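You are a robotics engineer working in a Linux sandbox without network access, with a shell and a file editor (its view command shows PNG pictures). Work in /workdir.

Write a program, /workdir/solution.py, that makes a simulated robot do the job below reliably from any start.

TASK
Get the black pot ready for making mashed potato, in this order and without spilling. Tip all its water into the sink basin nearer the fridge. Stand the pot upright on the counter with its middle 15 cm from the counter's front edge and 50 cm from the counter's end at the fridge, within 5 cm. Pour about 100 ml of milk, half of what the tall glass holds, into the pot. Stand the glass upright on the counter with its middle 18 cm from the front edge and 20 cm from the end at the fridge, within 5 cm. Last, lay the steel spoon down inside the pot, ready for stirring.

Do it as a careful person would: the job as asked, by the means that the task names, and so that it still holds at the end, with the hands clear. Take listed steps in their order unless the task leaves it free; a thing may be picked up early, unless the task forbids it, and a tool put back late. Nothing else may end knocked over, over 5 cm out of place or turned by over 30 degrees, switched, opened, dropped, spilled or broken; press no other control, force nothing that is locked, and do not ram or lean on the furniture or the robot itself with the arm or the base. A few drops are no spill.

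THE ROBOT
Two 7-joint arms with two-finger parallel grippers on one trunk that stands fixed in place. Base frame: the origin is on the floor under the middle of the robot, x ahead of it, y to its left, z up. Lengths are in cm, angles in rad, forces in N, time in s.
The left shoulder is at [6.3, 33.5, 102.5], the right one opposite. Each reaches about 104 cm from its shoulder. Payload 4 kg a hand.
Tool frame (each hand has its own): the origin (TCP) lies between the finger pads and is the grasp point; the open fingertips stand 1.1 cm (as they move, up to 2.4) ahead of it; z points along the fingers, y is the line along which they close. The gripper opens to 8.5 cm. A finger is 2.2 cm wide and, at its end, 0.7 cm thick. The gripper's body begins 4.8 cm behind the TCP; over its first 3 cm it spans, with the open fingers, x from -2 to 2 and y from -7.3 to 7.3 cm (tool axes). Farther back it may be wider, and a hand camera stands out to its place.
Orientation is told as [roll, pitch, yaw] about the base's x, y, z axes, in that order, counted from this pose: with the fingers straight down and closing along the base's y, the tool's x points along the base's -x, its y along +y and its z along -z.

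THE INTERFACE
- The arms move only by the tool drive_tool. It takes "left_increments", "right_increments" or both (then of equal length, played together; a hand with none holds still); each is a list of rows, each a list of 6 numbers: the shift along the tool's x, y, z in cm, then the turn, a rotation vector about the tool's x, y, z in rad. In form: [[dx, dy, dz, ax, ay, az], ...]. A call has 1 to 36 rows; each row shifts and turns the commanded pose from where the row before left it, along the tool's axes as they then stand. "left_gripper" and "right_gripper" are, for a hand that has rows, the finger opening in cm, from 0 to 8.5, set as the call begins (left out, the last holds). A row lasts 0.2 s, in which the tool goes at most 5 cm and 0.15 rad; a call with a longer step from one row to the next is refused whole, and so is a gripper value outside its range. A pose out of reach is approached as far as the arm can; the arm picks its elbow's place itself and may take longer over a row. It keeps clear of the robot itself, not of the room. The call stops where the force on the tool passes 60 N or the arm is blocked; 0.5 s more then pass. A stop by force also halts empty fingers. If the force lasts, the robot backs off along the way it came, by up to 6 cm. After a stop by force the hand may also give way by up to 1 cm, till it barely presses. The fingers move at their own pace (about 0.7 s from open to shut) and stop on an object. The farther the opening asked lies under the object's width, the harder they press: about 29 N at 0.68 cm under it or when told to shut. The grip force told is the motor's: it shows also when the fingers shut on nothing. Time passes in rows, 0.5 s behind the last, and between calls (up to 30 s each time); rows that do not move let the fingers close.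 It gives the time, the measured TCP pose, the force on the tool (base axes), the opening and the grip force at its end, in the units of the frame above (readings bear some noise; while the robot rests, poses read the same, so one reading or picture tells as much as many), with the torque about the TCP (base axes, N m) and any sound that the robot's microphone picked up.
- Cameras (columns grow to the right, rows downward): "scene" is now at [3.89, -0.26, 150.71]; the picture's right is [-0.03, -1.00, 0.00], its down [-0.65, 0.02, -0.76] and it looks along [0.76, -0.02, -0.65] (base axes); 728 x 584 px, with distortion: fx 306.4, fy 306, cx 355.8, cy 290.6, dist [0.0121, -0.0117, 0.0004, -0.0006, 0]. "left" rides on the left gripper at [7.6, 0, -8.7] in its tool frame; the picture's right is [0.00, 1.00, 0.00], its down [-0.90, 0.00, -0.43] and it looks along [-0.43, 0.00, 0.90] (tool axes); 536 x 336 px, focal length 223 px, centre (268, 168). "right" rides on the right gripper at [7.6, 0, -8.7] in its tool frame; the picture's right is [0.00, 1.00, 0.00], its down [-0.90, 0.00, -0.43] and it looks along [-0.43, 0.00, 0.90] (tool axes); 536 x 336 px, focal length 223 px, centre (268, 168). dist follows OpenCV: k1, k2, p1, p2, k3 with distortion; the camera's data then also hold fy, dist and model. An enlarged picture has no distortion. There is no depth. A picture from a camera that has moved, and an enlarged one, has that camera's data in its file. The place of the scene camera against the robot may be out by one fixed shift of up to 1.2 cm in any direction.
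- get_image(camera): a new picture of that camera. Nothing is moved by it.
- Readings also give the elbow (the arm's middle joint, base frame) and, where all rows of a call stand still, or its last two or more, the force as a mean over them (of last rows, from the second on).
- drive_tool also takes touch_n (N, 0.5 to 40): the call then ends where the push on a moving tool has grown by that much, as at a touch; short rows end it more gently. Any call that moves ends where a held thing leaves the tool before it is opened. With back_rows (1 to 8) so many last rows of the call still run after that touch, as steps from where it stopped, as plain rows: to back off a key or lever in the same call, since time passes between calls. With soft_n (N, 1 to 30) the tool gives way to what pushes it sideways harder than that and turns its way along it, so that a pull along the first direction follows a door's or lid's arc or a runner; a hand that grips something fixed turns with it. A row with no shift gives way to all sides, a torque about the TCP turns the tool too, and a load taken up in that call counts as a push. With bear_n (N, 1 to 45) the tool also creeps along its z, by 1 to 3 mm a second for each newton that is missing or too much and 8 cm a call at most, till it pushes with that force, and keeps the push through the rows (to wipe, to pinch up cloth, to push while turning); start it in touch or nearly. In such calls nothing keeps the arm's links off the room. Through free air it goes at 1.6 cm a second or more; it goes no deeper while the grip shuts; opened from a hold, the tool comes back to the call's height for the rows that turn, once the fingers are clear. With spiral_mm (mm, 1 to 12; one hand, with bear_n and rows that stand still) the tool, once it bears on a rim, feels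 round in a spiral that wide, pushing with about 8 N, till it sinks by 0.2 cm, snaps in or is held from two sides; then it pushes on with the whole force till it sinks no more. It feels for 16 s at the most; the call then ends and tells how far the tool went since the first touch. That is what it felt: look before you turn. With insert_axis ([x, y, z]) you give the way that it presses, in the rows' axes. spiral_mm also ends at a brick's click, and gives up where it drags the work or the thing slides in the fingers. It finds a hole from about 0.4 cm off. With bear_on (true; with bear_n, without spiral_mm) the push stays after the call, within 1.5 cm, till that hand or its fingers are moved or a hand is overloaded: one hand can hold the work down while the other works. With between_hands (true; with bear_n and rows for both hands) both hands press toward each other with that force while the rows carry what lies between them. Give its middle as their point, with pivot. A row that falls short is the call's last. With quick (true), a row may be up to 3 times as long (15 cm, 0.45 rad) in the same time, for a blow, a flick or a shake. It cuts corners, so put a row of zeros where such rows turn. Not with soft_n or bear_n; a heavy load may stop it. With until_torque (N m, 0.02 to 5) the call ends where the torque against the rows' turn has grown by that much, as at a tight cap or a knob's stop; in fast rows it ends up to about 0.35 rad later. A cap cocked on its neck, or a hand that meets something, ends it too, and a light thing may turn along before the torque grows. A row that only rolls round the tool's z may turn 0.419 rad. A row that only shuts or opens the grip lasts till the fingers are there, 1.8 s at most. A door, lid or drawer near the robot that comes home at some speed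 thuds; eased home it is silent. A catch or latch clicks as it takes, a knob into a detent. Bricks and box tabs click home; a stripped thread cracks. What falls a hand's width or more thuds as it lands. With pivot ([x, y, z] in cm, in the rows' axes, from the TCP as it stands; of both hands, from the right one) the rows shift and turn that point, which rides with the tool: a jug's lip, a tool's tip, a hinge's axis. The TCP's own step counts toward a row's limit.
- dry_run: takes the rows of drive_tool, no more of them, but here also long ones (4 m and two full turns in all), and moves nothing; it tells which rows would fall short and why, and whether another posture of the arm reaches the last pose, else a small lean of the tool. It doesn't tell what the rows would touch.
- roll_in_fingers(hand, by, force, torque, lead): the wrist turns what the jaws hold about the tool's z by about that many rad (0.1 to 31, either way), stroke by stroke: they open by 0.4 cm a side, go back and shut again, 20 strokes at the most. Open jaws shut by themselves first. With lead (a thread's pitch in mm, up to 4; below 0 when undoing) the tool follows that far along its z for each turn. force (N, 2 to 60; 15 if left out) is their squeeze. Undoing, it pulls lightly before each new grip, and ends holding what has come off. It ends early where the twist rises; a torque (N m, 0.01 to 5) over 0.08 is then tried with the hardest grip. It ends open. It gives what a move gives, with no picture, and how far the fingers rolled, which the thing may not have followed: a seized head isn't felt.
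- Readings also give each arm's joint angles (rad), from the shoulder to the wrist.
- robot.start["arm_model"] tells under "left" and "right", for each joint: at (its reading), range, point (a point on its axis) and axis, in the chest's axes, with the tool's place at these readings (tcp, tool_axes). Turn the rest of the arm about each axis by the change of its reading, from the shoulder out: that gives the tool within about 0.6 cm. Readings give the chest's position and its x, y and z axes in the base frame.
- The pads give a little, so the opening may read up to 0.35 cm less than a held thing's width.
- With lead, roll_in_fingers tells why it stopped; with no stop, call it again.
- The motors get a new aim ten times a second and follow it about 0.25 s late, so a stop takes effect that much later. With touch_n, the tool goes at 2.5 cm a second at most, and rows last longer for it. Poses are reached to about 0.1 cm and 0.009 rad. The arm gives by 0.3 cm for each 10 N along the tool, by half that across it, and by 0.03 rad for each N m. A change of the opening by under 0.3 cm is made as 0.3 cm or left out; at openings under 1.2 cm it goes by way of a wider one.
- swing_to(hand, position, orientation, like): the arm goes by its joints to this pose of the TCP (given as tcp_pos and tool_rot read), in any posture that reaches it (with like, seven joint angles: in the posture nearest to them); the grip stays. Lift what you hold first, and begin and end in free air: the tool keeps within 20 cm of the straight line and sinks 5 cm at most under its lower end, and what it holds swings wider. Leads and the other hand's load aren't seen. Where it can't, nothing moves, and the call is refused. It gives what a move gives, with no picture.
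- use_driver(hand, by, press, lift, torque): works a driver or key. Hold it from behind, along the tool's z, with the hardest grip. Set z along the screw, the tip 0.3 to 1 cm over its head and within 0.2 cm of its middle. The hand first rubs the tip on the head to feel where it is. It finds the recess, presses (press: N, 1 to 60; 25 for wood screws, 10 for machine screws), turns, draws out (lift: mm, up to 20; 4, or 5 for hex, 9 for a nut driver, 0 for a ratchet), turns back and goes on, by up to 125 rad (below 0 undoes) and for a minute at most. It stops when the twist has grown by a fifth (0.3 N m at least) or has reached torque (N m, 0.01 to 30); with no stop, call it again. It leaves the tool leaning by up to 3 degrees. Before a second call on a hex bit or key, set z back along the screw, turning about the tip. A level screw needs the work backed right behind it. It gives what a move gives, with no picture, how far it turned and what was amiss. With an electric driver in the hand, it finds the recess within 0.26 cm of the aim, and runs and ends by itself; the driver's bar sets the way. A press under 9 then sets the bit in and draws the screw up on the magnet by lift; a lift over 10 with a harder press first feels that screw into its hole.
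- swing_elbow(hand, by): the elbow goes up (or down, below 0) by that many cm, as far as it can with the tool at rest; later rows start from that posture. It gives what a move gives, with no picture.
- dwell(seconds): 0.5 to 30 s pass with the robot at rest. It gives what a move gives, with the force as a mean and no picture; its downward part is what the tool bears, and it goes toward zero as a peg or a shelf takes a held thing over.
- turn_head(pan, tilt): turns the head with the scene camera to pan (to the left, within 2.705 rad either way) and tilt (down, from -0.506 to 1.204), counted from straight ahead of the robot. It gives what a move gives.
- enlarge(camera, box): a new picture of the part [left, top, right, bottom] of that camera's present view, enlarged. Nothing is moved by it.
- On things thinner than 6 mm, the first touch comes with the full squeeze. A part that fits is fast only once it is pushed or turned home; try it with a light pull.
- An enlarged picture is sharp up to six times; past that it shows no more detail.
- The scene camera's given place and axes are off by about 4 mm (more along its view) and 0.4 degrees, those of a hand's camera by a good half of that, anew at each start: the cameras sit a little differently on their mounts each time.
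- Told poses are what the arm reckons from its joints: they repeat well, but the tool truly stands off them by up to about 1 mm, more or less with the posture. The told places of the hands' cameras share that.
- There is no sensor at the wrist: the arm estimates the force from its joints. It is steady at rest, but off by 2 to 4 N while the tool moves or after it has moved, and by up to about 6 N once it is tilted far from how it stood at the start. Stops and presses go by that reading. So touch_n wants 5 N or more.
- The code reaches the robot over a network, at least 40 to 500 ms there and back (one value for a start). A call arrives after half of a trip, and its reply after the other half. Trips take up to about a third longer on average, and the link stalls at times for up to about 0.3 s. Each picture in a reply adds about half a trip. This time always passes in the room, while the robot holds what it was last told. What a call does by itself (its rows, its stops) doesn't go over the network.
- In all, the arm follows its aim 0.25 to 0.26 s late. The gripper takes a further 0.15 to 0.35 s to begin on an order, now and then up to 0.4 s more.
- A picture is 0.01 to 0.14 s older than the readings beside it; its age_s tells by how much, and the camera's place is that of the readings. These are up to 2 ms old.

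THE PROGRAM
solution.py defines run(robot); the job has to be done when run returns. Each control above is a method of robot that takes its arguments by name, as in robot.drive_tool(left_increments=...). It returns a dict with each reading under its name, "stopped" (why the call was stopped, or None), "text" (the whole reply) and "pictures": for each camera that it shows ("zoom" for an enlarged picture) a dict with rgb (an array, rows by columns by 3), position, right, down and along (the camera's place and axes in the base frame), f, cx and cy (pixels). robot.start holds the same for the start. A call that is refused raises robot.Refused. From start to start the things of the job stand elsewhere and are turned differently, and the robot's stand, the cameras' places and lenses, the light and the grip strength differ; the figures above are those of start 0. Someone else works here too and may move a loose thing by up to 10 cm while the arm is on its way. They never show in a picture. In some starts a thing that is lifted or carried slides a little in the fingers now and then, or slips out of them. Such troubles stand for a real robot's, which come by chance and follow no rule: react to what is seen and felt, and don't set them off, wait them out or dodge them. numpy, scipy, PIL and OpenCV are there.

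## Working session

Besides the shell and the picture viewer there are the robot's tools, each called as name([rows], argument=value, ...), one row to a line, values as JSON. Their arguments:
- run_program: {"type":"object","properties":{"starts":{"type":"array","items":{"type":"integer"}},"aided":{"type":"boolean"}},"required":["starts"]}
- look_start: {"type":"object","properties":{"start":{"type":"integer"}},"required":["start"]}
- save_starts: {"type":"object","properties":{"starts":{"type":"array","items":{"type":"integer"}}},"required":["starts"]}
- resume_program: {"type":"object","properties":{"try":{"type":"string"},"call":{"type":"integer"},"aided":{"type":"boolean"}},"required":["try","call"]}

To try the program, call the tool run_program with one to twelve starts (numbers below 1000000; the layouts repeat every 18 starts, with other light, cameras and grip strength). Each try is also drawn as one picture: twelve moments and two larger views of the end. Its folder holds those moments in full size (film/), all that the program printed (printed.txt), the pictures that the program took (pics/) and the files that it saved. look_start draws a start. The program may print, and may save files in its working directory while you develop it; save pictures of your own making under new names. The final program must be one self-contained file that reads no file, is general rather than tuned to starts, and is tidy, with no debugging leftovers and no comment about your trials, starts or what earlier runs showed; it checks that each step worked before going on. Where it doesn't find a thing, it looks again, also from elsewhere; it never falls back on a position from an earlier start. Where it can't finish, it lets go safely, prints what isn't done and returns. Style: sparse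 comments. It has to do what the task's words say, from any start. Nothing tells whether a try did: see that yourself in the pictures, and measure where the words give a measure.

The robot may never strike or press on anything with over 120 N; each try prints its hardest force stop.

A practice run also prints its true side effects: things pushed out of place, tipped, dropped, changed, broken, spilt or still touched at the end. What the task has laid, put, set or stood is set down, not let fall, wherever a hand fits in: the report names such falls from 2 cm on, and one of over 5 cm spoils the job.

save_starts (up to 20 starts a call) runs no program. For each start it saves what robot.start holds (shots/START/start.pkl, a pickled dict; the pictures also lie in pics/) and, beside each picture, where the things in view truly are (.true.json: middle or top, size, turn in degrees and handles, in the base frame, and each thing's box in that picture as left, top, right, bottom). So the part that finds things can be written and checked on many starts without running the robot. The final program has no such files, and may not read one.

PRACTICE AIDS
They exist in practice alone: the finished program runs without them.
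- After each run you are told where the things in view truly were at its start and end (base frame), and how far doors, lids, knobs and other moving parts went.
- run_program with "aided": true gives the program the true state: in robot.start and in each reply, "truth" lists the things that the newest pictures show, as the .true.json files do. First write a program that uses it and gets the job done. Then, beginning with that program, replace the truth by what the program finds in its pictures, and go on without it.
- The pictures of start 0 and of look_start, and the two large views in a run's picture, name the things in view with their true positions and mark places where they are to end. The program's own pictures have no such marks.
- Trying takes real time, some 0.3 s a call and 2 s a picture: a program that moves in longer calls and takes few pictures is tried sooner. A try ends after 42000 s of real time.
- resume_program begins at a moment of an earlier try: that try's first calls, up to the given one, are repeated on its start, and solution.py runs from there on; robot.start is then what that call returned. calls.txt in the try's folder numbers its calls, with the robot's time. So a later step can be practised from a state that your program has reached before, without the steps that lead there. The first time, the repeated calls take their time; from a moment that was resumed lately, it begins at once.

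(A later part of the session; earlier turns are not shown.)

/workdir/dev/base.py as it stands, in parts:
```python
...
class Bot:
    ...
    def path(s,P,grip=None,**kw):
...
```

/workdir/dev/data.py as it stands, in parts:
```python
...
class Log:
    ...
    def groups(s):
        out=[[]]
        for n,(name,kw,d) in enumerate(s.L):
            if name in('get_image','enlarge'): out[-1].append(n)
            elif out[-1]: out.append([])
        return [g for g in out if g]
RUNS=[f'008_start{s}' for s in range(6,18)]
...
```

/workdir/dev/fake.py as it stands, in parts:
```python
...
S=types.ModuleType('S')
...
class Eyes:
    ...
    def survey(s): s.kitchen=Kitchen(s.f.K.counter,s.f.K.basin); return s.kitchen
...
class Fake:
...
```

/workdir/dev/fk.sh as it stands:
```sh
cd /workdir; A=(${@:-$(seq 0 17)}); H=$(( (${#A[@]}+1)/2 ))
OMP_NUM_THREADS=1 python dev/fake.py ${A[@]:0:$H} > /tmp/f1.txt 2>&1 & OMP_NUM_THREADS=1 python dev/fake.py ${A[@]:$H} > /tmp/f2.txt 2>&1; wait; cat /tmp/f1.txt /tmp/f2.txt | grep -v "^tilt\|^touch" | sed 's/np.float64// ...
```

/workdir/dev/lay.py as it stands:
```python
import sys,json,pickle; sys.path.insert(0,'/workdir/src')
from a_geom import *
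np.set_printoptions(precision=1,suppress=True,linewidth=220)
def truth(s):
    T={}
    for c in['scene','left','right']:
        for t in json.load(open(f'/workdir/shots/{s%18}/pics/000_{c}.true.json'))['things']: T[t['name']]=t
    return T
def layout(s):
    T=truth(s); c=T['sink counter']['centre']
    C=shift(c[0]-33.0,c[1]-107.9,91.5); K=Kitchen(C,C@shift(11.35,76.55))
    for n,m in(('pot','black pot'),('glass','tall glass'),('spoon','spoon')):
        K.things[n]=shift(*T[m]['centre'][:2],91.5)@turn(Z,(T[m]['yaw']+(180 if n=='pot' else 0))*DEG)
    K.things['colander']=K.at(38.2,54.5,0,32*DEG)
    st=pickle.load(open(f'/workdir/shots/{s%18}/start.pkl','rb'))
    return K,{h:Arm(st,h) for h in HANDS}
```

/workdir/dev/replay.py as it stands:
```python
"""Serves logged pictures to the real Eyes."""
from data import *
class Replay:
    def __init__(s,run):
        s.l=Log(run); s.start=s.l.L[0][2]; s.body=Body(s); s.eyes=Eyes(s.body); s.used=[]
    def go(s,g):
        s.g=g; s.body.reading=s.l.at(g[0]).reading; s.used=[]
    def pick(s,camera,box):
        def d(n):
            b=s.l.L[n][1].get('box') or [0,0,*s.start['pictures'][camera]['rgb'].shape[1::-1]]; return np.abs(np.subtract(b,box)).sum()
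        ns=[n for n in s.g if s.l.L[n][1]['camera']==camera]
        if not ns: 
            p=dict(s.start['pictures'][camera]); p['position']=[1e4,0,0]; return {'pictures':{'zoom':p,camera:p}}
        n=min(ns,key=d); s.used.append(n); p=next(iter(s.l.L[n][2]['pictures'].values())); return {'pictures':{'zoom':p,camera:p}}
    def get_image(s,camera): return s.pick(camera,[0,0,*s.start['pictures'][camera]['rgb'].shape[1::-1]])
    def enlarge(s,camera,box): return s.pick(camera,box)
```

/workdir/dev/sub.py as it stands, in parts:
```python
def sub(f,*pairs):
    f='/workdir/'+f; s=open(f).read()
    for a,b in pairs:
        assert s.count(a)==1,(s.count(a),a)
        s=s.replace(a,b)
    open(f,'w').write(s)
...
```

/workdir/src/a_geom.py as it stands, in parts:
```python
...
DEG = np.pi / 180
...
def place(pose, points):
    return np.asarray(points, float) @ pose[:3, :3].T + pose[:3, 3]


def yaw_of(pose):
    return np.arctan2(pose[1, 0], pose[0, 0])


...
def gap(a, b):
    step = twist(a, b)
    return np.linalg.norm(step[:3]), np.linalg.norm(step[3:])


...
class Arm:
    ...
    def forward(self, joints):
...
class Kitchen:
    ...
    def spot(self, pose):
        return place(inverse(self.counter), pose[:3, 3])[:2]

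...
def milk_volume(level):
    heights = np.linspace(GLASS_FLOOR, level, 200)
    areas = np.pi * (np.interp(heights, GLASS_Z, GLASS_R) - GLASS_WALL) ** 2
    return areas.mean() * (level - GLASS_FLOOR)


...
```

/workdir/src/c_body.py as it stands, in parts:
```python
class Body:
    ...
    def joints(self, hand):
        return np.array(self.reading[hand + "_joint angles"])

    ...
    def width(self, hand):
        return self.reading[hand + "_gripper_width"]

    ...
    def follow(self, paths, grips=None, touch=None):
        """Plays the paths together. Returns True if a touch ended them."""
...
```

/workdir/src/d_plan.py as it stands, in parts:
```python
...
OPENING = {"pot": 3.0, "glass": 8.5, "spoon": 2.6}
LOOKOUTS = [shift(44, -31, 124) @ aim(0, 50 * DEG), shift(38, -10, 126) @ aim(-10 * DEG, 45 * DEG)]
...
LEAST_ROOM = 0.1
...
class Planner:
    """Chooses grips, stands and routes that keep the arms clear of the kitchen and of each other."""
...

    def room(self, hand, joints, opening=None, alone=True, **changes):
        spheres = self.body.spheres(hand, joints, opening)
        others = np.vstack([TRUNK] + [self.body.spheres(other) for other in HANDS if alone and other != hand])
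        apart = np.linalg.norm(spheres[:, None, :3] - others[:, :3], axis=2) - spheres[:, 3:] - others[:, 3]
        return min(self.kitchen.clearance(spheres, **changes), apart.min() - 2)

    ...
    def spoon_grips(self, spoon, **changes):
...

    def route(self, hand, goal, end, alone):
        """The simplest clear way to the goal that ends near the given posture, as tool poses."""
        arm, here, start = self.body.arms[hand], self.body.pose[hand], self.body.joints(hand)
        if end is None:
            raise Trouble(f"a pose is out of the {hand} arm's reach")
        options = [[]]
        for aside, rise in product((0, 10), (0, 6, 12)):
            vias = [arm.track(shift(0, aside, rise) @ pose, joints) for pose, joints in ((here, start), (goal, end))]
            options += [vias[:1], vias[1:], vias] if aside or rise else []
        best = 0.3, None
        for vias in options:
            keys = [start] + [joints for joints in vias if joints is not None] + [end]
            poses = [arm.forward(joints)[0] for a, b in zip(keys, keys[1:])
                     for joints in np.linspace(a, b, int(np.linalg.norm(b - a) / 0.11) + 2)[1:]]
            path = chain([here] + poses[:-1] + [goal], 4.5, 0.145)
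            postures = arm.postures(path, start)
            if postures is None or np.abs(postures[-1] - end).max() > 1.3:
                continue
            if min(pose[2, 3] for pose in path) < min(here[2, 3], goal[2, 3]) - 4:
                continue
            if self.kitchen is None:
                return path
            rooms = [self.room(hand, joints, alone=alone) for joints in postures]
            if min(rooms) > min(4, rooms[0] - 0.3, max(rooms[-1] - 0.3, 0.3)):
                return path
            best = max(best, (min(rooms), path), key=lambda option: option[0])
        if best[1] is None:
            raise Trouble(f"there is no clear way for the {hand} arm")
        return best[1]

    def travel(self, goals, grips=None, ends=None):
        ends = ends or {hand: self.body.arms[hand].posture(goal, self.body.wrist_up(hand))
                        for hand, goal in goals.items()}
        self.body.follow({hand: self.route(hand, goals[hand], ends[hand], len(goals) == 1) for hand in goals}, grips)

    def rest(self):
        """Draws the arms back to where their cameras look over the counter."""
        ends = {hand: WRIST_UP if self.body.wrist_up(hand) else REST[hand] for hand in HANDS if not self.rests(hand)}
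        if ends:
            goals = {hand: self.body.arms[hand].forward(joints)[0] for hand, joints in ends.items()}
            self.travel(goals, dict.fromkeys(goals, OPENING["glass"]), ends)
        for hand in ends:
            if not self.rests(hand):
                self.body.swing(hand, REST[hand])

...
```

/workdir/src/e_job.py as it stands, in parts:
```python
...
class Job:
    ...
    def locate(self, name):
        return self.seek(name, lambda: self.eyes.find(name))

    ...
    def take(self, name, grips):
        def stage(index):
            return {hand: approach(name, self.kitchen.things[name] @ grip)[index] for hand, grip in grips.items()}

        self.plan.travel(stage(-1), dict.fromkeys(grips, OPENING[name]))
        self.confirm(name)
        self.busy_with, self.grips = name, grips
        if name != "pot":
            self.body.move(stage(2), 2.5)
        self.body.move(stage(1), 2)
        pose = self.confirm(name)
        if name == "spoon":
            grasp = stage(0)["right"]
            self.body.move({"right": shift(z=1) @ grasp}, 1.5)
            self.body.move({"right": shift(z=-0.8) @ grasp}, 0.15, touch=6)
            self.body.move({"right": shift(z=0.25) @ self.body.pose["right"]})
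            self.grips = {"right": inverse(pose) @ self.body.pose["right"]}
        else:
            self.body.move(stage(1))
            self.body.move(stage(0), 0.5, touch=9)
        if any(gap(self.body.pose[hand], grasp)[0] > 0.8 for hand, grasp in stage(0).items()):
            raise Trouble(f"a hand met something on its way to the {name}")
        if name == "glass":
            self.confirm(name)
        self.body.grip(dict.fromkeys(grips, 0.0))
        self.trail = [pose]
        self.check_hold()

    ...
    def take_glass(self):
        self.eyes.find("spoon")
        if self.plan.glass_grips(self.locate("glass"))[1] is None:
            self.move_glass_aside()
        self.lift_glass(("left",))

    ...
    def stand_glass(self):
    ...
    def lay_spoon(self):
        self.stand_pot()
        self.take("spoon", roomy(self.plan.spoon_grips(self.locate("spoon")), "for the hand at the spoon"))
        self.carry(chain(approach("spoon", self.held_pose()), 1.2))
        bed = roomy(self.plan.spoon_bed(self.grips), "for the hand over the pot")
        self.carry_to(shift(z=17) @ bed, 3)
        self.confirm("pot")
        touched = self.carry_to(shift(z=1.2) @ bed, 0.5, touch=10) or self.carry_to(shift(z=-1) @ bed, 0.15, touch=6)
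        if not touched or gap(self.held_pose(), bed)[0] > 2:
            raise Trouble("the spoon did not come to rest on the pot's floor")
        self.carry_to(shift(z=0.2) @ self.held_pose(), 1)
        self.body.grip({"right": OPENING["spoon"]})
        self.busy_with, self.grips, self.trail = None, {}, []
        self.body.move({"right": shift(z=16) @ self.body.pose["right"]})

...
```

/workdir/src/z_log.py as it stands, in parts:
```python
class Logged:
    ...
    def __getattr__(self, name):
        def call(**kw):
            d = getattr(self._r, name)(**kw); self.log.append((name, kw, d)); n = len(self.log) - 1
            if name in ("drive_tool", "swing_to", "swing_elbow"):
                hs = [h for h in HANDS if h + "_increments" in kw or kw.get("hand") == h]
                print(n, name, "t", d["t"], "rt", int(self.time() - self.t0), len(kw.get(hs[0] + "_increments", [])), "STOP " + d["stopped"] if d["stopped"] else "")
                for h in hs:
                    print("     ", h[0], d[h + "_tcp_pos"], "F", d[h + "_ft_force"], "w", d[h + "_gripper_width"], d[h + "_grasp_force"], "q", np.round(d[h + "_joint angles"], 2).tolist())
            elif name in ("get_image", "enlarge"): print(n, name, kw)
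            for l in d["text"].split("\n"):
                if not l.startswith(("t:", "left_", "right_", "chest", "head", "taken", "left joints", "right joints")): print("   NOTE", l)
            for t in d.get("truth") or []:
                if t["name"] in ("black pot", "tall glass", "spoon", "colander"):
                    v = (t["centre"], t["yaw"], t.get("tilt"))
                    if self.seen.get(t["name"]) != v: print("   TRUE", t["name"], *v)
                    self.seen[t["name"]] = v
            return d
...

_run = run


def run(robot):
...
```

```bash
cd /workdir; cat > /tmp/t.py <<'E'
import sys; sys.path.insert(0,'dev')
from fake import *
f=Fake(5); f.mv=['pot','5']; S.ATTEMPTS=2
plain=Planner.route
def route(s,hand,goal,end,alone):
    try: return plain(s,hand,goal,end,alone)
    except Trouble:
        print(s.body.joints(hand),end,s.room(hand,end,alone=alone),s.room(hand,end,3,alone=alone),s.body.width(hand)); raise
Planner.route=route
S.run(f)
E
python /tmp/t.py
```

```text
 sw r 0.46774478440693357
hap 3.3 (0s)
[-1.5 -9.9] [12.  47.6] 7
Trouble while trying to tip the water into the sink: the pot is not where it was seen before
hap 1.3 (0s)
[-0.4 -0.5  0.4  1.6 -0.6  1.5  0.9] [ 0.1  0.3  0.   1.4 -0.3  1.4  0.1] 0.20489094162414578 1.3172274577957128 8.5
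Trouble while trying to tip the water into the sink: there is no clear way for the right arm
Not done: tip the water into the sink; stand the pot at its place; pour the milk into the pot; stand the glass at its place; lay the spoon in the pot; clear the hands and check the result
```

```bash
cd /workdir; cat > /tmp/a.py <<'E'
import sys; sys.path.insert(0,'dev')
from sub import *
sub('src/d_plan.py',
('def room(self, hand, joints, opening=None, alone=True, **changes):','def room(self, hand, joints, opening, alone, **changes):'),
('def route(self, hand, goal, end, alone):','def route(self, hand, goal, end, opening, alone):'),
('self.room(hand, joints, alone=alone) for joints in postures]','self.room(hand, joints, opening, alone) for joints in postures]'),
('best = 0.3, None','best = LEAST_ROOM, None'),
('max(rooms[-1] - 0.3, 0.3)','max(rooms[-1] - 0.3, LEAST_ROOM)'),
('def travel(self, goals, grips=None, ends=None):','def travel(self, goals, opening=OPENING["glass"], ends=None):'),
('''        self.body.follow({hand: self.route(hand, goals[hand], ends[hand], len(goals) == 1) for hand in goals}, grips)
''','''        paths = {hand: self.route(hand, goal, ends[hand], opening, len(goals) == 1) for hand, goal in goals.items()}
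        self.body.follow(paths, dict.fromkeys(goals, opening))
'''),
('''            goals = {hand: self.body.arms[hand].forward(joints)[0] for hand, joints in ends.items()}
            self.travel(goals, dict.fromkeys(goals, OPENING["glass"]), ends)
''','''            self.travel({hand: self.body.arms[hand].forward(joints)[0] for hand, joints in ends.items()}, ends=ends)
'''))
sub('src/e_job.py',
('self.plan.travel(stage(-1), dict.fromkeys(grips, OPENING[name]))','self.plan.travel(stage(-1), OPENING[name])'),
('''        self.take("spoon", roomy(self.plan.spoon_grips(self.locate("spoon")), "for the hand at the spoon"))
''','''        spoon = self.locate("spoon")
        if self.plan.spoon_grips(spoon)[0] < 0.3 < self.plan.spoon_grips(spoon, glass=None)[0]:
            self.take_glass()
            self.stand_glass()
        self.take("spoon", roomy(self.plan.spoon_grips(spoon), "for the hand at the spoon"))
'''))
sub('src/z_log.py',('''_run = run
''','''_match, _roomy, _inspect = match, roomy, Eyes.inspect
_last = []


def match(name, views, guess, doubts):
    _last[:] = [_match(name, views, guess, doubts), len(views)]
    return _last[0]


def _logged_inspect(self, name, guess, held=False):
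    _last.clear(); pose = _inspect(self, name, guess, held)
    if _last:
        (a, P, level), n = _last; mid = place(P, (0, 0, {"pot": 5.3, "glass": 7.5, "spoon": 0.9}.get(name, 0)))
        print("SEEN" if pose is not None else "UNSEEN", name, "held" * held, n, "a %.2f" % a, mid, "yaw %.1f tilt %.1f" % (yaw_of(P) / DEG, np.arccos(min(P[2, 2], 1)) / DEG),
              "moved %.2f" % np.dot(gap(guess, P), (1, 8)), "level %.2f %.0f ml" % (level, milk_volume(level)) if name == "glass" else "")
    else:
        print("HIDDEN", name)
    return pose


Eyes.inspect = _logged_inspect


def roomy(choice, what):
    print("ROOM", what, "%.1f" % choice[0])
    return _roomy(choice, what)


_run = run
'''),
('''            elif name in ("get_image", "enlarge"): print(n, name, kw)\n''','''            elif name in ("get_image", "enlarge"): print(n, name, *kw.values())\n'''))
E
python /tmp/a.py; cat > src/y_dry.py <<'E'


_milk_in_glass = Job.milk_in_glass
_pouring = pouring
_tilts = [0]


def pouring_tilt(volume):
    return 43 * DEG


def pouring(pot, tilt):
    _tilts.append(tilt)
    return _pouring(pot, tilt)


Job.milk_in_glass = lambda self: _milk_in_glass(self) - 100 * (max(_tilts) > 0.7)
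E
cat > dev/build.sh <<'E'
cd /workdir/src; cat a_geom.py b_vision.py c_body.py c_eyes.py d_plan.py e_job.py $@ > ../solution.py; cd ..; python -c "import solution"; wc -l solution.py
E
bash dev/build.sh y_dry.py z_log.py; bash dev/fk.sh 5:pot:5 7:spoon:7 14:spoon:6:0 0:pot:0:-9 | sed 's/Trouble while trying to [a-z ]*: //g; s/| sw . [0-9.]*//g'
cat > /tmp/t.py <<'E'
import sys; sys.path.insert(0,'dev')
from fake import *
for n in (0,3,6):
    f=Fake(n); j=S.Job(f); j.survey(); f.worst.clear()
    for l in LOOKOUTS: j.plan.travel({'right':l}); print(f.q['right'],j.plan.room('right',f.q['right'],8.5,True))
    j.plan.rest(); print(min(f.worst))
E
python /tmp/t.py
cat > /tmp/t.py <<'E'
import sys,time; sys.path.insert(0,'dev')
from replay import *
for run in RUNS:
    r=Replay(run); g=r.l.groups()[0]; r.go(g); K=r.eyes.survey(); print(K.spot(K.basin),end=' ')
E
python /tmp/t.py
```

```text
1413 solution.py

layout 5:pot:5|hap 3.3|[-1.5 -9.9] [12. 47.6] 7|the pot is not where it was seen before|hap 1.3|paip 2.6|ahag 3.0|gaip 2.8|has 2.8|hop 3.4|Done.|arm 5.8 slack 0.18 [13.4 50. ] [18. 20.]|
layout 7:spoon:7|hap 3.3|paip 2.6|ahag 3.2|gaip 2.2|has 2.2|[-2.7 4.6] [20.4 13.5] -149|the spoon is not where it was seen before|ahag 2.4 (1s)|gaip 1.6 (5s)|has 1.8 (1s)|hop 6.4|Done.|arm 2.0 slack 0.16 [13.4 50. ] [18. 21.8]|
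layout 14:spoon:6:0|hap 3.3|paip 2.4 (3s)|ahag 3.0|gaip 2.6 (3s)|has 2.6 (1s)|the spoon is not where it was seen before|has 3.3|hop 6.5|Done.|arm 4.2 slack 0.17 [13.4 52.6] [16.2 20. ]|
layout 0:pot:0:-9|hap 3.3|the pot is not where it was seen before|ahag 1.3|tsga 2.5 (1s)|hap 2.5|paip 3.7|ahag 3.7|gaip 2.8|has 2.8|hop 2.9|Done.|arm 3.3 slack 0.19 [13.4 50. ] [18. 20.]|[-0.5 -0.3 -0.4  1.7 -0.2  1.1  0.2] 6.602469318177528
[-0.  -0.1 -1.1  1.5  0.7  1.4 -1.2] 6.46215873264387
 sw r 0.5107519868572039
(np.float64(12.844931019175053), 2, 'right', np.float64(0.6657834751621738))
[-0.5 -0.3 -0.3  1.7 -0.2  1.1  0.2] 6.569708791756858
[-0.  -0.1 -1.1  1.5  0.7  1.4 -1.3] 6.435310629378334
 sw r 0.5127954519409951
(np.float64(6.073242315533069), 2, 'right', np.float64(0.6745984106454777))
[-0.5 -0.3 -0.3  1.7 -0.2  1.1  0.2] 6.592994822279445
[-0.  -0.1 -1.1  1.5  0.7  1.4 -1.2] 6.4509284734128745
 sw r 0.5151533871439795
(np.float64(16.064708406932294), 2, 'right', np.float64(0.7022195584539002))
[11.5  77.07] [10.93 76.87] [10.93 77.32] [11.2  76.44] [11.63 76.42] [11.04 77.52] [10.93 76.17] [10.89 77.18] [11.8 76.8] [11.27 76.21] [11.19 76.71] [11.49 76.21] 
```

run_program(starts=[18,19,20,21,22,23,24,26,30,32,33,34], aided=true)

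```text
start 18: the program ran to its end; ended at 254 s after 193 calls; force stops 0; side effects: none; picture: runs/009_start18/film.png
truly, at the start (base frame, cm): black pot middle [50.6, 4.5, 96.8], turned -163.0 degrees; far sink bowl middle [69.3, 41.8, 83.0], turned 180.0 degrees; sink counter middle [70.1, 54.9, 94.6], turned 180.0 degrees; tall glass middle [59.0, -26.3, 99.0], turned 55.0 degrees; counter beside the fridge top [57.0, -31.0, 91.5], turned 180.0 degrees; spoon middle [55.7, -47.0, 92.4], turned -168.0 degrees; dishwasher program dial middle [39.5, -15.0, 79.5], turned to 0.0 degrees (shut 0.0, open 240.0)
truly, at the end (base frame, cm): black pot middle [51.4, 5.4, 96.8], turned -163.0 degrees; far sink bowl middle [69.3, 41.8, 83.0], turned 180.0 degrees; sink counter middle [70.1, 54.9, 94.6], turned 180.0 degrees; tall glass middle [59.0, -26.3, 99.0], turned 55.0 degrees; counter beside the fridge top [57.0, -31.0, 91.5], turned 180.0 degrees; spoon middle [55.7, -47.0, 92.4], turned -168.0 degrees; pink dishcloth middle [41.7, 54.7, 92.8], its own corners [[45.3, 59.4, 92.2], [44.8, 59.7, 92.6], [43.4, 61.2, 92.6], [45.3, 59.6, 93.7]], 28% lying open
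truly, parts that move: dishwasher program dial turns from 0 (shut) to 240 (open) degrees: 0 at the start, 0 to 0 on the way, 0 at the end; dishwasher power button slides from 0 (shut) to 2 (open) mm: -0 at the start, -0 to -0 on the way, -0 at the end; dishwasher start button slides from 0 (shut) to 2 (open) mm: -0 at the start, -0 to -0 on the way, -0 at the end; tap spout turns from -60 (shut) to 60 (open) degrees: 14 at the start, 14 to 14 on the way, 14 at the end; tap lever turns from 0 (shut) to 70 (open) degrees: 0 at the start, 0 to 0 on the way, 0 at the end; soap pump slides from 0 (shut) to 13 (open) mm: -0 at the start, -0 to -0 on the way, -0 at the end
                                                                                                                                                                                                                                                                                                                                                                                                                                                                                                                                                                                                                                                                                                                                                                                                                                                                                                                                                                                                                                    























































































































































































































































































































































































































































































































































































































































































































































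



































































































































































































































































































































































































































































































































































































































































































































































































end

start 19: the program ran to its end; ended at 374 s after 217 calls; force stops 0; side effects: none; picture: runs/009_start19/film.png
truly, at the start (base frame, cm): black pot middle [50.6, 4.5, 96.8], turned -163.0 degrees; far sink bowl middle [69.2, 41.8, 83.0], turned -180.0 degrees; sink counter middle [70.1, 54.9, 94.6], turned -180.0 degrees; tall glass middle [43.2, -24.8, 99.0], turned -73.0 degrees; counter beside the fridge top [57.0, -31.0, 91.5], turned -180.0 degrees; spoon middle [54.6, -47.4, 92.4], turned -151.0 degrees
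truly, at the end (base frame, cm): black pot middle [51.4, 4.7, 96.8], turned -164.0 degrees; far sink bowl middle [69.2, 41.8, 83.0], turned -180.0 degrees; sink counter middle [70.1, 54.9, 94.6], turned -180.0 degrees; tall glass middle [43.2, -24.8, 99.0], turned -73.0 degrees; counter beside the fridge top [57.0, -31.0, 91.5], turned -180.0 degrees; spoon middle [54.6, -47.4, 92.4], turned -151.0 degrees; pink dishcloth middle [41.7, 54.7, 92.8], its own corners [[45.3, 59.5, 92.2], [44.7, 59.7, 92.6], [43.3, 61.3, 92.6], [45.3, 59.6, 93.7]], 28% lying open
truly, parts that move: dishwasher power button slides from 0 (shut) to 2 (open) mm: -0 at the start, -0 to -0 on the way, -0 at the end; dishwasher program dial turns from 0 (shut) to 240 (open) degrees: 0 at the start, 0 to 0 on the way, 0 at the end; dishwasher start button slides from 0 (shut) to 2 (open) mm: -0 at the start, -0 to -0 on the way, -0 at the end; tap spout turns from -60 (shut) to 60 (open) degrees: 14 at the start, 14 to 14 on the way, 14 at the end; tap lever turns from 0 (shut) to 70 (open) degrees: 0 at the start, 0 to 0 on the way, 0 at the end; soap pump slides from 0 (shut) to 13 (open) mm: -0 at the start, -0 to -0 on the way, -0 at the end
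                                                                                                                                                                                                                                                                                                                                                                                                                                                                                                                                                                                                                                                                                                                                                                                                                                                                                                                                                                                                                                    



























































































































































































































































































































































































































































































































































































































































































































































































































































































































































































































































































































































































































































































































































































































































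































































































end

start 20: the program ran to its end; ended at 298 s after 193 calls; force stops 0; side effects: none; picture: runs/009_start20/film.png
truly, at the start (base frame, cm): black pot middle [55.6, 4.5, 96.8], turned -163.0 degrees; far sink bowl middle [74.3, 41.8, 83.0], turned 180.0 degrees; sink counter middle [75.1, 54.9, 94.6], turned 180.0 degrees; tall glass middle [71.1, -27.2, 99.0], turned 124.0 degrees; counter beside the fridge top [62.0, -31.0, 91.5], turned 180.0 degrees; spoon middle [51.6, -48.0, 92.4], turned 159.0 degrees; dishwasher program dial middle [44.5, -15.0, 79.5], turned to 0.0 degrees (shut 0.0, open 240.0)
truly, at the end (base frame, cm): black pot middle [55.5, 5.5, 96.8], turned -164.0 degrees; far sink bowl middle [74.3, 41.8, 83.0], turned 180.0 degrees; sink counter middle [75.1, 54.9, 94.6], turned 180.0 degrees; tall glass middle [71.1, -27.2, 99.0], turned 124.0 degrees; counter beside the fridge top [62.0, -31.0, 91.5], turned 180.0 degrees; spoon middle [51.6, -48.0, 92.4], turned 159.0 degrees; pink dishcloth middle [46.7, 54.7, 92.8], its own corners [[50.3, 59.4, 92.2], [49.8, 59.7, 92.6], [48.4, 61.2, 92.6], [50.3, 59.6, 93.7]], 28% lying open
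truly, parts that move: dishwasher program dial turns from 0 (shut) to 240 (open) degrees: 0 at the start, 0 to 0 on the way, 0 at the end; dishwasher power button slides from 0 (shut) to 2 (open) mm: -0 at the start, -0 to -0 on the way, -0 at the end; dishwasher start button slides from 0 (shut) to 2 (open) mm: -0 at the start, -0 to -0 on the way, -0 at the end; tap spout turns from -60 (shut) to 60 (open) degrees: 14 at the start, 14 to 14 on the way, 14 at the end; tap lever turns from 0 (shut) to 70 (open) degrees: 0 at the start, 0 to 0 on the way, 0 at the end; soap pump slides from 0 (shut) to 13 (open) mm: -0 at the start, -0 to -0 on the way, -0 at the end
                                                                                                                                                                                                                                                                                                                                                                                                                                                                                                                                                                                                                                                                                                                                                                                                                                                                                                                                                                                                                                    























































































































































































































































































































































































































































































































































































































































































































































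



































































































































































































































































































































































































































































































































































































































































































































































































end

start 21: the program ran to its end; ended at 344 s after 209 calls; force stops 0; side effects: none; picture: runs/009_start21/film.png
truly, at the start (base frame, cm): black pot middle [45.6, 9.5, 96.8], turned -163.0 degrees; far sink bowl middle [64.3, 46.8, 83.0], turned 180.0 degrees; sink counter middle [65.1, 59.9, 94.6], turned 180.0 degrees; tall glass middle [54.5, -19.7, 99.0], turned -140.0 degrees; counter beside the fridge top [52.0, -26.0, 91.5], turned 180.0 degrees; spoon middle [53.8, -42.3, 92.4], turned -162.0 degrees; colander middle [70.3, 6.5, 98.5], turned -148.0 degrees; dishwasher program dial middle [34.5, -10.0, 79.5], turned to 0.0 degrees (shut 0.0, open 240.0)
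truly, at the end (base frame, cm): black pot middle [45.4, 7.7, 96.8], turned -160.0 degrees; far sink bowl middle [64.3, 46.8, 83.0], turned 180.0 degrees; sink counter middle [65.1, 59.9, 94.6], turned 180.0 degrees; tall glass middle [54.5, -19.7, 99.0], turned -140.0 degrees; counter beside the fridge top [52.0, -26.0, 91.5], turned 180.0 degrees; spoon middle [53.8, -42.3, 92.4], turned -162.0 degrees; pink dishcloth middle [36.7, 59.7, 92.8], its own corners [[40.3, 64.4, 92.2], [39.8, 64.7, 92.6], [38.4, 66.2, 92.6], [40.4, 64.6, 93.7]], 28% lying open
truly, parts that move: dishwasher program dial turns from 0 (shut) to 240 (open) degrees: 0 at the start, 0 to 0 on the way, 0 at the end; dishwasher power button slides from 0 (shut) to 2 (open) mm: -0 at the start, -0 to -0 on the way, -0 at the end; dishwasher start button slides from 0 (shut) to 2 (open) mm: -0 at the start, -0 to -0 on the way, -0 at the end; tap spout turns from -60 (shut) to 60 (open) degrees: 14 at the start, 14 to 14 on the way, 14 at the end; tap lever turns from 0 (shut) to 70 (open) degrees: 0 at the start, 0 to 0 on the way, 0 at the end
                                                                                                                                                                                                                                                                                                                                                                                                                                                                                                                                                                                                                                                                                                                                                                                                                                                                                                                                                                                                                                    





































































































































































































































































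





















































































































































































































































































































































































































































































































































































































































































































































































































































































































































































































































































































































































































































































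end

start 22: the program ran to its end; ended at 374 s after 206 calls; force stops 0; side effects: none; picture: runs/009_start22/film.png
truly, at the start (base frame, cm): black pot middle [45.6, 4.5, 96.8], turned -163.0 degrees; far sink bowl middle [64.3, 41.8, 83.0], turned 180.0 degrees; sink counter middle [65.1, 54.9, 94.6], turned 180.0 degrees; tall glass middle [67.3, -31.7, 99.0], turned -82.0 degrees; counter beside the fridge top [52.0, -31.0, 91.5], turned 180.0 degrees; spoon middle [55.8, -45.1, 92.4], turned -10.0 degrees; dishwasher program dial middle [34.5, -15.0, 79.5], turned to 0.0 degrees (shut 0.0, open 240.0); colander middle [70.3, 1.5, 98.5], turned -148.0 degrees
truly, at the end (base frame, cm): black pot middle [45.9, 5.2, 96.8], turned -164.0 degrees; far sink bowl middle [64.3, 41.8, 83.0], turned 180.0 degrees; sink counter middle [65.1, 54.9, 94.6], turned 180.0 degrees; tall glass middle [67.3, -31.7, 99.0], turned -82.0 degrees; counter beside the fridge top [52.0, -31.0, 91.5], turned 180.0 degrees; spoon middle [55.8, -45.1, 92.4], turned -10.0 degrees; pink dishcloth middle [36.7, 54.7, 92.8], its own corners [[40.3, 59.4, 92.2], [39.8, 59.7, 92.6], [38.4, 61.2, 92.6], [40.3, 59.6, 93.7]], 28% lying open
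truly, parts that move: dishwasher program dial turns from 0 (shut) to 240 (open) degrees: 0 at the start, 0 to 0 on the way, 0 at the end; dishwasher power button slides from 0 (shut) to 2 (open) mm: -0 at the start, -0 to -0 on the way, -0 at the end; dishwasher start button slides from 0 (shut) to 2 (open) mm: -0 at the start, -0 to -0 on the way, -0 at the end; tap spout turns from -60 (shut) to 60 (open) degrees: 14 at the start, 14 to 14 on the way, 14 at the end; tap lever turns from 0 (shut) to 70 (open) degrees: 0 at the start, 0 to 0 on the way, 0 at the end; soap pump slides from 0 (shut) to 13 (open) mm: -0 at the start, -0 to -0 on the way, -0 at the end
                                                                                                                                                                                                                                                                                                                                                                                                                                                                                                                                                                                                                                                                                                                                                                                                                                                                                                                                                                                                                                    























































































































































































































































































































































































































































































































































































































































































































































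



































































































































































































































































































































































































































































































































































































































































































































































































end

start 23: the program ran to its end; ended at 399 s after 222 calls; force stops 0; side effects: none; picture: runs/009_start23/film.png
truly, at the start (base frame, cm): black pot middle [50.6, 4.5, 96.8], turned -163.0 degrees; far sink bowl middle [69.3, 41.8, 83.0], turned 180.0 degrees; sink counter middle [70.1, 54.9, 94.6], turned 180.0 degrees; tall glass middle [45.1, -28.2, 99.0], turned -42.0 degrees; counter beside the fridge top [57.0, -31.0, 91.5], turned 180.0 degrees; spoon middle [50.5, -49.5, 92.4], turned -179.0 degrees
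truly, at the end (base frame, cm): black pot middle [50.0, 5.1, 96.8], turned -164.0 degrees; far sink bowl middle [69.3, 41.8, 83.0], turned 180.0 degrees; sink counter middle [70.1, 54.9, 94.6], turned 180.0 degrees; tall glass middle [45.1, -28.2, 99.0], turned -42.0 degrees; counter beside the fridge top [57.0, -31.0, 91.5], turned 180.0 degrees; spoon middle [50.5, -49.5, 92.4], turned -179.0 degrees; pink dishcloth middle [41.7, 54.7, 92.8], its own corners [[45.3, 59.4, 92.2], [44.8, 59.7, 92.6], [43.4, 61.2, 92.6], [45.3, 59.6, 93.7]], 28% lying open
truly, parts that move: dishwasher power button slides from 0 (shut) to 2 (open) mm: -0 at the start, -0 to -0 on the way, -0 at the end; dishwasher program dial turns from 0 (shut) to 240 (open) degrees: 0 at the start, 0 to 0 on the way, 0 at the end; dishwasher start button slides from 0 (shut) to 2 (open) mm: -0 at the start, -0 to -0 on the way, -0 at the end; tap spout turns from -60 (shut) to 60 (open) degrees: 14 at the start, 14 to 14 on the way, 14 at the end; tap lever turns from 0 (shut) to 70 (open) degrees: 0 at the start, 0 to 0 on the way, 0 at the end; soap pump slides from 0 (shut) to 13 (open) mm: -0 at the start, -0 to -0 on the way, -0 at the end
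                                                                                                                                                                                                                                                                                                                                                                                                                                                                                                                                                                                                                                                                                                                                                                                                                                                                                                                                                                                                                                    



























































































































































































































































































































































































































































































































































































































































































































































































































































































































































































































































































































































































































































































































































































































































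































































































end

start 24: the program ran to its end; ended at 317 s after 208 calls; force stops 0; side effects: none; picture: runs/009_start24/film.png
truly, at the start (base frame, cm): black pot middle [55.6, 4.5, 96.8], turned -163.0 degrees; far sink bowl middle [74.3, 41.8, 83.0], turned 180.0 degrees; sink counter middle [75.1, 54.9, 94.6], turned 180.0 degrees; tall glass middle [67.7, -37.1, 99.0], turned 73.0 degrees; counter beside the fridge top [62.0, -31.0, 91.5], turned 180.0 degrees; spoon middle [47.4, -39.2, 92.4], turned 71.0 degrees
truly, at the end (base frame, cm): black pot middle [55.8, 4.8, 96.8], turned -161.0 degrees; far sink bowl middle [74.3, 41.8, 83.0], turned 180.0 degrees; sink counter middle [75.1, 54.9, 94.6], turned 180.0 degrees; tall glass middle [67.7, -37.1, 99.0], turned 73.0 degrees; counter beside the fridge top [62.0, -31.0, 91.5], turned 180.0 degrees; spoon middle [47.4, -39.2, 92.4], turned 71.0 degrees; pink dishcloth middle [46.7, 54.7, 92.8], its own corners [[50.3, 59.4, 92.2], [49.8, 59.7, 92.6], [48.4, 61.2, 92.6], [50.3, 59.6, 93.7]], 28% lying open
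truly, parts that move: dishwasher power button slides from 0 (shut) to 2 (open) mm: -0 at the start, -0 to -0 on the way, -0 at the end; dishwasher program dial turns from 0 (shut) to 240 (open) degrees: 0 at the start, 0 to 0 on the way, 0 at the end; dishwasher start button slides from 0 (shut) to 2 (open) mm: -0 at the start, -0 to -0 on the way, -0 at the end; tap spout turns from -60 (shut) to 60 (open) degrees: 14 at the start, 14 to 14 on the way, 14 at the end; tap lever turns from 0 (shut) to 70 (open) degrees: 0 at the start, 0 to 0 on the way, 0 at the end; soap pump slides from 0 (shut) to 13 (open) mm: -0 at the start, -0 to -0 on the way, -0 at the end
                                                                                                                                                                                                                                                                                                                                                                                                                                                                                                                                                                                                                                                                                                                                                                                                                                                                                                                                                                                                                                    























































































































































































































































































































































































































































































































































































































































































































































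



































































































































































































































































































































































































































































































































































































































































































































































































end

start 26: the program ran to its end; ended at 323 s after 205 calls; force stops 0; side effects: none; picture: runs/009_start26/film.png
truly, at the start (base frame, cm): black pot middle [45.6, 4.5, 96.8], turned -163.0 degrees; far sink bowl middle [64.3, 41.8, 83.0], turned 180.0 degrees; sink counter middle [65.1, 54.9, 94.6], turned 180.0 degrees; tall glass middle [41.8, -23.3, 99.0], turned -158.0 degrees; counter beside the fridge top [52.0, -31.0, 91.5], turned 180.0 degrees; spoon middle [43.6, -43.3, 92.4], turned 4.0 degrees; dishwasher program dial middle [34.5, -15.0, 79.5], turned to 0.0 degrees (shut 0.0, open 240.0); dishwasher power button middle [35.4, -9.0, 78.9], slid to -0.0 (shut 0.0, open 0.2)
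truly, at the end (base frame, cm): black pot middle [45.4, 2.6, 96.8], turned -162.0 degrees; far sink bowl middle [64.3, 41.8, 83.0], turned 180.0 degrees; sink counter middle [65.1, 54.9, 94.6], turned 180.0 degrees; tall glass middle [41.8, -23.3, 99.0], turned -158.0 degrees; counter beside the fridge top [52.0, -31.0, 91.5], turned 180.0 degrees; spoon middle [43.6, -43.3, 92.4], turned 4.0 degrees; pink dishcloth middle [36.7, 54.7, 92.8], its own corners [[40.3, 59.4, 92.2], [39.8, 59.7, 92.6], [38.4, 61.2, 92.6], [40.3, 59.6, 93.7]], 28% lying open
truly, parts that move: dishwasher program dial turns from 0 (shut) to 240 (open) degrees: 0 at the start, 0 to 0 on the way, 0 at the end; dishwasher power button slides from 0 (shut) to 2 (open) mm: -0 at the start, -0 to -0 on the way, -0 at the end; dishwasher start button slides from 0 (shut) to 2 (open) mm: -0 at the start, -0 to -0 on the way, -0 at the end; tap spout turns from -60 (shut) to 60 (open) degrees: 14 at the start, 14 to 14 on the way, 14 at the end; tap lever turns from 0 (shut) to 70 (open) degrees: 0 at the start, 0 to 0 on the way, 0 at the end
                                                                                                                                                                                                                                                                                                                                                                                                                                                                                                                                                                                                                                                                                                                                                                                                                                                                                                                                                                                                                                    








































































































































































































































































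


















































































































































































































































































































































































































































































































































































































































































































































































































































































































































































































































































































































































































































































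end

start 30: the program ran to its end; ended at 439 s after 216 calls; force stops 0; side effects: none; picture: runs/009_start30/film.png
truly, at the start (base frame, cm): black pot middle [50.6, 4.5, 96.8], turned -163.0 degrees; far sink bowl middle [69.3, 41.8, 83.0], turned 180.0 degrees; sink counter middle [70.1, 54.9, 94.6], turned 180.0 degrees; tall glass middle [62.3, -27.0, 99.0], turned 91.0 degrees; counter beside the fridge top [57.0, -31.0, 91.5], turned 180.0 degrees; spoon middle [45.6, -42.7, 92.4], turned 93.0 degrees; dishwasher program dial middle [39.5, -15.0, 79.5], turned to 0.0 degrees (shut 0.0, open 240.0)
truly, at the end (base frame, cm): black pot middle [50.4, 5.0, 96.8], turned -163.0 degrees; far sink bowl middle [69.3, 41.8, 83.0], turned 180.0 degrees; sink counter middle [70.1, 54.9, 94.6], turned 180.0 degrees; tall glass middle [62.3, -27.0, 99.0], turned 91.0 degrees; counter beside the fridge top [57.0, -31.0, 91.5], turned 180.0 degrees; spoon middle [45.6, -42.7, 92.4], turned 93.0 degrees; pink dishcloth middle [41.7, 54.7, 92.8], its own corners [[45.3, 59.4, 92.2], [44.8, 59.7, 92.6], [43.4, 61.2, 92.6], [45.3, 59.6, 93.7]], 28% lying open
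truly, parts that move: dishwasher program dial turns from 0 (shut) to 240 (open) degrees: 0 at the start, 0 to 0 on the way, 0 at the end; dishwasher power button slides from 0 (shut) to 2 (open) mm: -0 at the start, -0 to -0 on the way, -0 at the end; dishwasher start button slides from 0 (shut) to 2 (open) mm: -0 at the start, -0 to -0 on the way, -0 at the end; tap spout turns from -60 (shut) to 60 (open) degrees: 14 at the start, 14 to 14 on the way, 14 at the end; tap lever turns from 0 (shut) to 70 (open) degrees: 0 at the start, 0 to 0 on the way, 0 at the end; soap pump slides from 0 (shut) to 13 (open) mm: -0 at the start, -0 to -0 on the way, -0 at the end
                                                                                                                                                                                                                                                                                                                                                                                                                                                                                                                                                                                                                                                                                                                                                                                                                                                                                                                                                                                                                                    























































































































































































































































































































































































































































































































































































































































































































































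



































































































































































































































































































































































































































































































































































































































































































































































































end

start 32: the program ran to its end; ended at 253 s after 192 calls; force stops 0; side effects: none; picture: runs/009_start32/film.png
truly, at the start (base frame, cm): black pot middle [50.6, 4.5, 96.8], turned -163.0 degrees; far sink bowl middle [69.3, 41.8, 83.0], turned 180.0 degrees; sink counter middle [70.1, 54.9, 94.6], turned 180.0 degrees; tall glass middle [50.5, -26.2, 99.0], turned 22.0 degrees; spoon middle [67.0, -34.3, 92.4], turned 86.0 degrees; dishwasher program dial middle [39.5, -15.0, 79.5], turned to 0.0 degrees (shut 0.0, open 240.0)
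truly, at the end (base frame, cm): black pot middle [51.4, 4.6, 96.8], turned -163.0 degrees; far sink bowl middle [69.3, 41.8, 83.0], turned 180.0 degrees; sink counter middle [70.1, 54.9, 94.6], turned 180.0 degrees; tall glass middle [50.5, -26.2, 99.0], turned 22.0 degrees; counter beside the fridge top [57.0, -31.0, 91.5], turned 180.0 degrees; spoon middle [67.0, -34.3, 92.4], turned 86.0 degrees; pink dishcloth middle [41.7, 54.7, 92.8], its own corners [[45.3, 59.4, 92.2], [44.8, 59.7, 92.6], [43.4, 61.2, 92.6], [45.3, 59.6, 93.7]], 28% lying open
truly, parts that move: dishwasher program dial turns from 0 (shut) to 240 (open) degrees: 0 at the start, 0 to 0 on the way, 0 at the end; dishwasher power button slides from 0 (shut) to 2 (open) mm: -0 at the start, -0 to -0 on the way, -0 at the end; dishwasher start button slides from 0 (shut) to 2 (open) mm: -0 at the start, -0 to -0 on the way, -0 at the end; tap spout turns from -60 (shut) to 60 (open) degrees: 14 at the start, 14 to 14 on the way, 14 at the end; tap lever turns from 0 (shut) to 70 (open) degrees: 0 at the start, 0 to 0 on the way, 0 at the end; soap pump slides from 0 (shut) to 13 (open) mm: -0 at the start, -0 to -0 on the way, -0 at the end
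                                                                                                                                                                                                                                                                                                                                                                                                                                                                                                                                                                                                                                                                                                                                                                                                                                                                                                                                                                                                                                    



























































































































































































































































































































































































































































































































































































































































































































































































































































































































































































































































































































































































































































































































































































































































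































































































end

start 33: the program ran to its end; ended at 273 s after 186 calls; force stops 0; side effects: none; picture: runs/009_start33/film.png
truly, at the start (base frame, cm): black pot middle [45.6, 9.5, 96.8], turned -163.0 degrees; far sink bowl middle [64.3, 46.8, 83.0], turned 180.0 degrees; sink counter middle [65.1, 59.9, 94.6], turned 180.0 degrees; tall glass middle [47.1, -19.1, 99.0], turned -33.0 degrees; counter beside the fridge top [52.0, -26.0, 91.5], turned 180.0 degrees; spoon middle [50.4, -40.0, 92.4], turned -7.0 degrees; colander middle [70.3, 6.5, 98.5], turned -148.0 degrees; dishwasher program dial middle [34.5, -10.0, 79.5], turned to 0.0 degrees (shut 0.0, open 240.0)
truly, at the end (base frame, cm): black pot middle [46.4, 11.2, 96.8], turned -164.0 degrees; far sink bowl middle [64.3, 46.8, 83.0], turned 180.0 degrees; sink counter middle [65.1, 59.9, 94.6], turned 180.0 degrees; tall glass middle [47.1, -19.1, 99.0], turned -33.0 degrees; counter beside the fridge top [52.0, -26.0, 91.5], turned 180.0 degrees; spoon middle [50.4, -40.0, 92.4], turned -7.0 degrees; pink dishcloth middle [36.7, 59.7, 92.8], its own corners [[40.3, 64.4, 92.2], [39.8, 64.7, 92.6], [38.4, 66.2, 92.6], [40.4, 64.6, 93.7]], 28% lying open
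truly, parts that move: dishwasher program dial turns from 0 (shut) to 240 (open) degrees: 0 at the start, 0 to 0 on the way, 0 at the end; dishwasher power button slides from 0 (shut) to 2 (open) mm: -0 at the start, -0 to -0 on the way, -0 at the end; dishwasher start button slides from 0 (shut) to 2 (open) mm: -0 at the start, -0 to -0 on the way, -0 at the end; tap spout turns from -60 (shut) to 60 (open) degrees: 14 at the start, 14 to 14 on the way, 14 at the end
                                                                                                                                                                                                                                                                                                                                                                                                                                                                                                                                                                                                                                                                                                                                                                                                                                                                                                                                                                                                                                    

































































































































































































































































































































































































































































































































































































































































































































































































































































































































































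

























































































































































































































































































































































































































































































































































































end

start 34: the program ran to its end; ended at 233 s after 187 calls; force stops 0; side effects: none; picture: runs/009_start34/film.png
truly, at the start (base frame, cm): black pot middle [50.6, 4.5, 96.8], turned -163.0 degrees; far sink bowl middle [69.3, 41.8, 83.0], turned 180.0 degrees; sink counter middle [70.1, 54.9, 94.6], turned 180.0 degrees; tall glass middle [65.1, -29.1, 99.0], turned -35.0 degrees; counter beside the fridge top [57.0, -31.0, 91.5], turned 180.0 degrees; spoon middle [53.0, -50.5, 92.4], turned 7.0 degrees; dishwasher program dial middle [39.5, -15.0, 79.5], turned to 0.0 degrees (shut 0.0, open 240.0)
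truly, at the end (base frame, cm): black pot middle [51.0, 6.0, 96.8], turned -165.0 degrees; far sink bowl middle [69.3, 41.8, 83.0], turned 180.0 degrees; sink counter middle [70.1, 54.9, 94.6], turned 180.0 degrees; tall glass middle [65.1, -29.1, 99.0], turned -35.0 degrees; counter beside the fridge top [57.0, -31.0, 91.5], turned 180.0 degrees; spoon middle [53.0, -50.5, 92.4], turned 7.0 degrees; pink dishcloth middle [41.7, 54.7, 92.8], its own corners [[45.3, 59.4, 92.2], [44.8, 59.7, 92.6], [43.4, 61.2, 92.6], [45.3, 59.6, 93.7]], 28% lying open
truly, parts that move: dishwasher program dial turns from 0 (shut) to 240 (open) degrees: 0 at the start, 0 to 0 on the way, 0 at the end; dishwasher power button slides from 0 (shut) to 2 (open) mm: -0 at the start, -0 to -0 on the way, -0 at the end; dishwasher start button slides from 0 (shut) to 2 (open) mm: -0 at the start, -0 to -0 on the way, -0 at the end; tap spout turns from -60 (shut) to 60 (open) degrees: 14 at the start, 14 to 14 on the way, 14 at the end
                                                                                                                                                                                                                                                                                                                                                                                                                                                                                                                                                                                                                                                                                                                                                                                                                                                                                                                                                                                                                                    














































































































































































































































































































































































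












































































































































































































































































































































































































































































































































































































































































































































































































































































































































































































































































































































































end
```

```bash
cd /workdir; grep -h "^Trouble" runs/009_*/printed.txt | sort | uniq -c; grep "SEEN\|HIDDEN\|Trouble\|ROOM\|TRUE black" runs/009_start18/printed.txt | head -32 | cut -c1-150; grep -h "SEEN pot held" runs/009_*/printed.txt | awk '{print $1,$4,$6}' | sort | uniq -c
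```

```text
      2 Trouble while trying to set down what is held: the right hand fell short of its pose
      1 Trouble while trying to tip the water into the sink: stopped in row 10 (left hand): the held thing left the tool; the commanded pose is now the measured one
      1 Trouble while trying to tip the water into the sink: stopped in row 6 (left hand): the held thing left the tool; the commanded pose is now the measured one
      5 Trouble while trying to tip the water into the sink: stopped in row 7 (left hand): the held thing left the tool; the commanded pose is now the measured one
      2 Trouble while trying to tip the water into the sink: stopped in row 7 (right hand): the held thing left the tool; the commanded pose is now the measured one
      1 Trouble while trying to tip the water into the sink: stopped in row 8 (left hand): the held thing left the tool; the commanded pose is now the measured one
     62 Trouble while trying to tip the water into the sink: the pot was not seen in the fingers
   TRUE black pot [50.6, 4.5, 96.8] -163.0 0
SEEN pot  3 a 0.74 [50.78  4.7  96.8 ] yaw 17.0 tilt 0.0 moved 0.23 
SEEN glass  3 a 0.67 [ 59.31 -26.26  99.  ] yaw 0.0 tilt 0.0 moved 0.10 level 8.08 204 ml
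SEEN spoon  3 a 0.64 [ 56.25 -47.06  92.4 ] yaw -166.9 tilt 0.0 moved 0.18 
SEEN colander  3 a 0.71 [75.57  1.76 91.5 ] yaw 0.0 tilt 0.0 moved 0.32 
SEEN glass  3 a 0.67 [ 59.3  -26.26  99.  ] yaw 0.0 tilt 0.0 moved 0.01 level 8.08 204 ml
SEEN pot  3 a 0.76 [50.78  4.7  96.8 ] yaw 17.0 tilt 0.0 moved 0.01 
ROOM for the hands at the pot 3.3
SEEN pot  3 a 0.67 [50.88  4.56 96.8 ] yaw 17.1 tilt 0.0 moved 0.18 
SEEN pot  3 a 0.72 [50.79  4.56 96.8 ] yaw 17.0 tilt 0.0 moved 0.11 
   TRUE black pot [50.6, 4.6, 100.2] -163.0 0
   TRUE black pot [49.7, 25.5, 100.6] 168.0 1
UNSEEN pot held 1 a 0.26 [ 49.97  25.35 100.86] yaw -12.8 tilt 2.8 moved 0.87 
Trouble while trying to tip the water into the sink: the pot was not seen in the fingers
   TRUE black pot [50.7, 4.6, 97.4] -163.0 2
   TRUE black pot [50.7, 4.6, 97.9] -163.0 2
   TRUE black pot [50.8, 4.6, 97.1] -163.0 2
   TRUE black pot [50.8, 4.8, 96.8] -163.0 0
SEEN glass  3 a 0.67 [ 59.29 -26.26  99.  ] yaw 0.0 tilt 0.0 moved 0.01 level 8.08 204 ml
SEEN pot  3 a 0.75 [51.    4.99 96.8 ] yaw 17.2 tilt 0.0 moved 0.50 
ROOM for the hands at the pot 3.1
SEEN pot  3 a 0.68 [51.07  4.83 96.8 ] yaw 17.2 tilt 0.0 moved 0.18 
SEEN pot  3 a 0.72 [51.11  4.79 96.8 ] yaw 17.2 tilt 0.0 moved 0.06 
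   TRUE black pot [50.8, 4.8, 100.1] -163.0 1
   TRUE black pot [49.7, 25.5, 100.4] 168.0 2
   TRUE black pot [49.6, 25.5, 100.4] 168.0 2
SEEN pot held 1 a 0.47 [ 49.57  25.54 100.75] yaw -12.0 tilt 1.1 moved 0.40 
   TRUE black pot [72.0, 39.1, 105.8] 168.0 55
   TRUE black pot [72.0, 39.1, 105.7] 168.0 55
   TRUE black pot [64.2, 41.7, 109.9] -11.0 106
   TRUE black pot [64.3, 41.6, 109.9] -11.0 106
UNSEEN pot held 1 a 0.18 [ 63.99  41.76 110.32] yaw 165.2 tilt 106.1 moved 0.65 
      1 SEEN 1 0.35
      1 SEEN 1 0.36
      3 SEEN 1 0.37
      3 SEEN 1 0.39
      2 SEEN 1 0.40
      2 SEEN 1 0.41
      3 SEEN 1 0.42
      5 SEEN 1 0.44
      1 SEEN 1 0.45
      3 SEEN 1 0.46
      3 SEEN 1 0.47
      1 SEEN 1 0.48
      2 SEEN 1 0.49
      1 SEEN 1 0.50
      1 SEEN 1 0.52
      2 UNSEEN 1 0.09
      4 UNSEEN 1 0.11
      6 UNSEEN 1 0.12
      7 UNSEEN 1 0.13
      1 UNSEEN 1 0.14
      1 UNSEEN 1 0.15
      2 UNSEEN 1 0.16
      1 UNSEEN 1 0.17
      2 UNSEEN 1 0.18
      2 UNSEEN 1 0.19
      1 UNSEEN 1 0.20
      1 UNSEEN 1 0.24
      1 UNSEEN 1 0.25
      5 UNSEEN 1 0.26
      4 UNSEEN 1 0.27
      2 UNSEEN 1 0.28
      4 UNSEEN 1 0.29
      2 UNSEEN 1 0.30
      4 UNSEEN 1 0.32
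      1 UNSEEN 1 0.33
      4 UNSEEN 1 0.34
      2 UNSEEN 1 0.35
      1 UNSEEN 2 0.11
      1 UNSEEN 2 0.13
      1 UNSEEN 2 0.15
```

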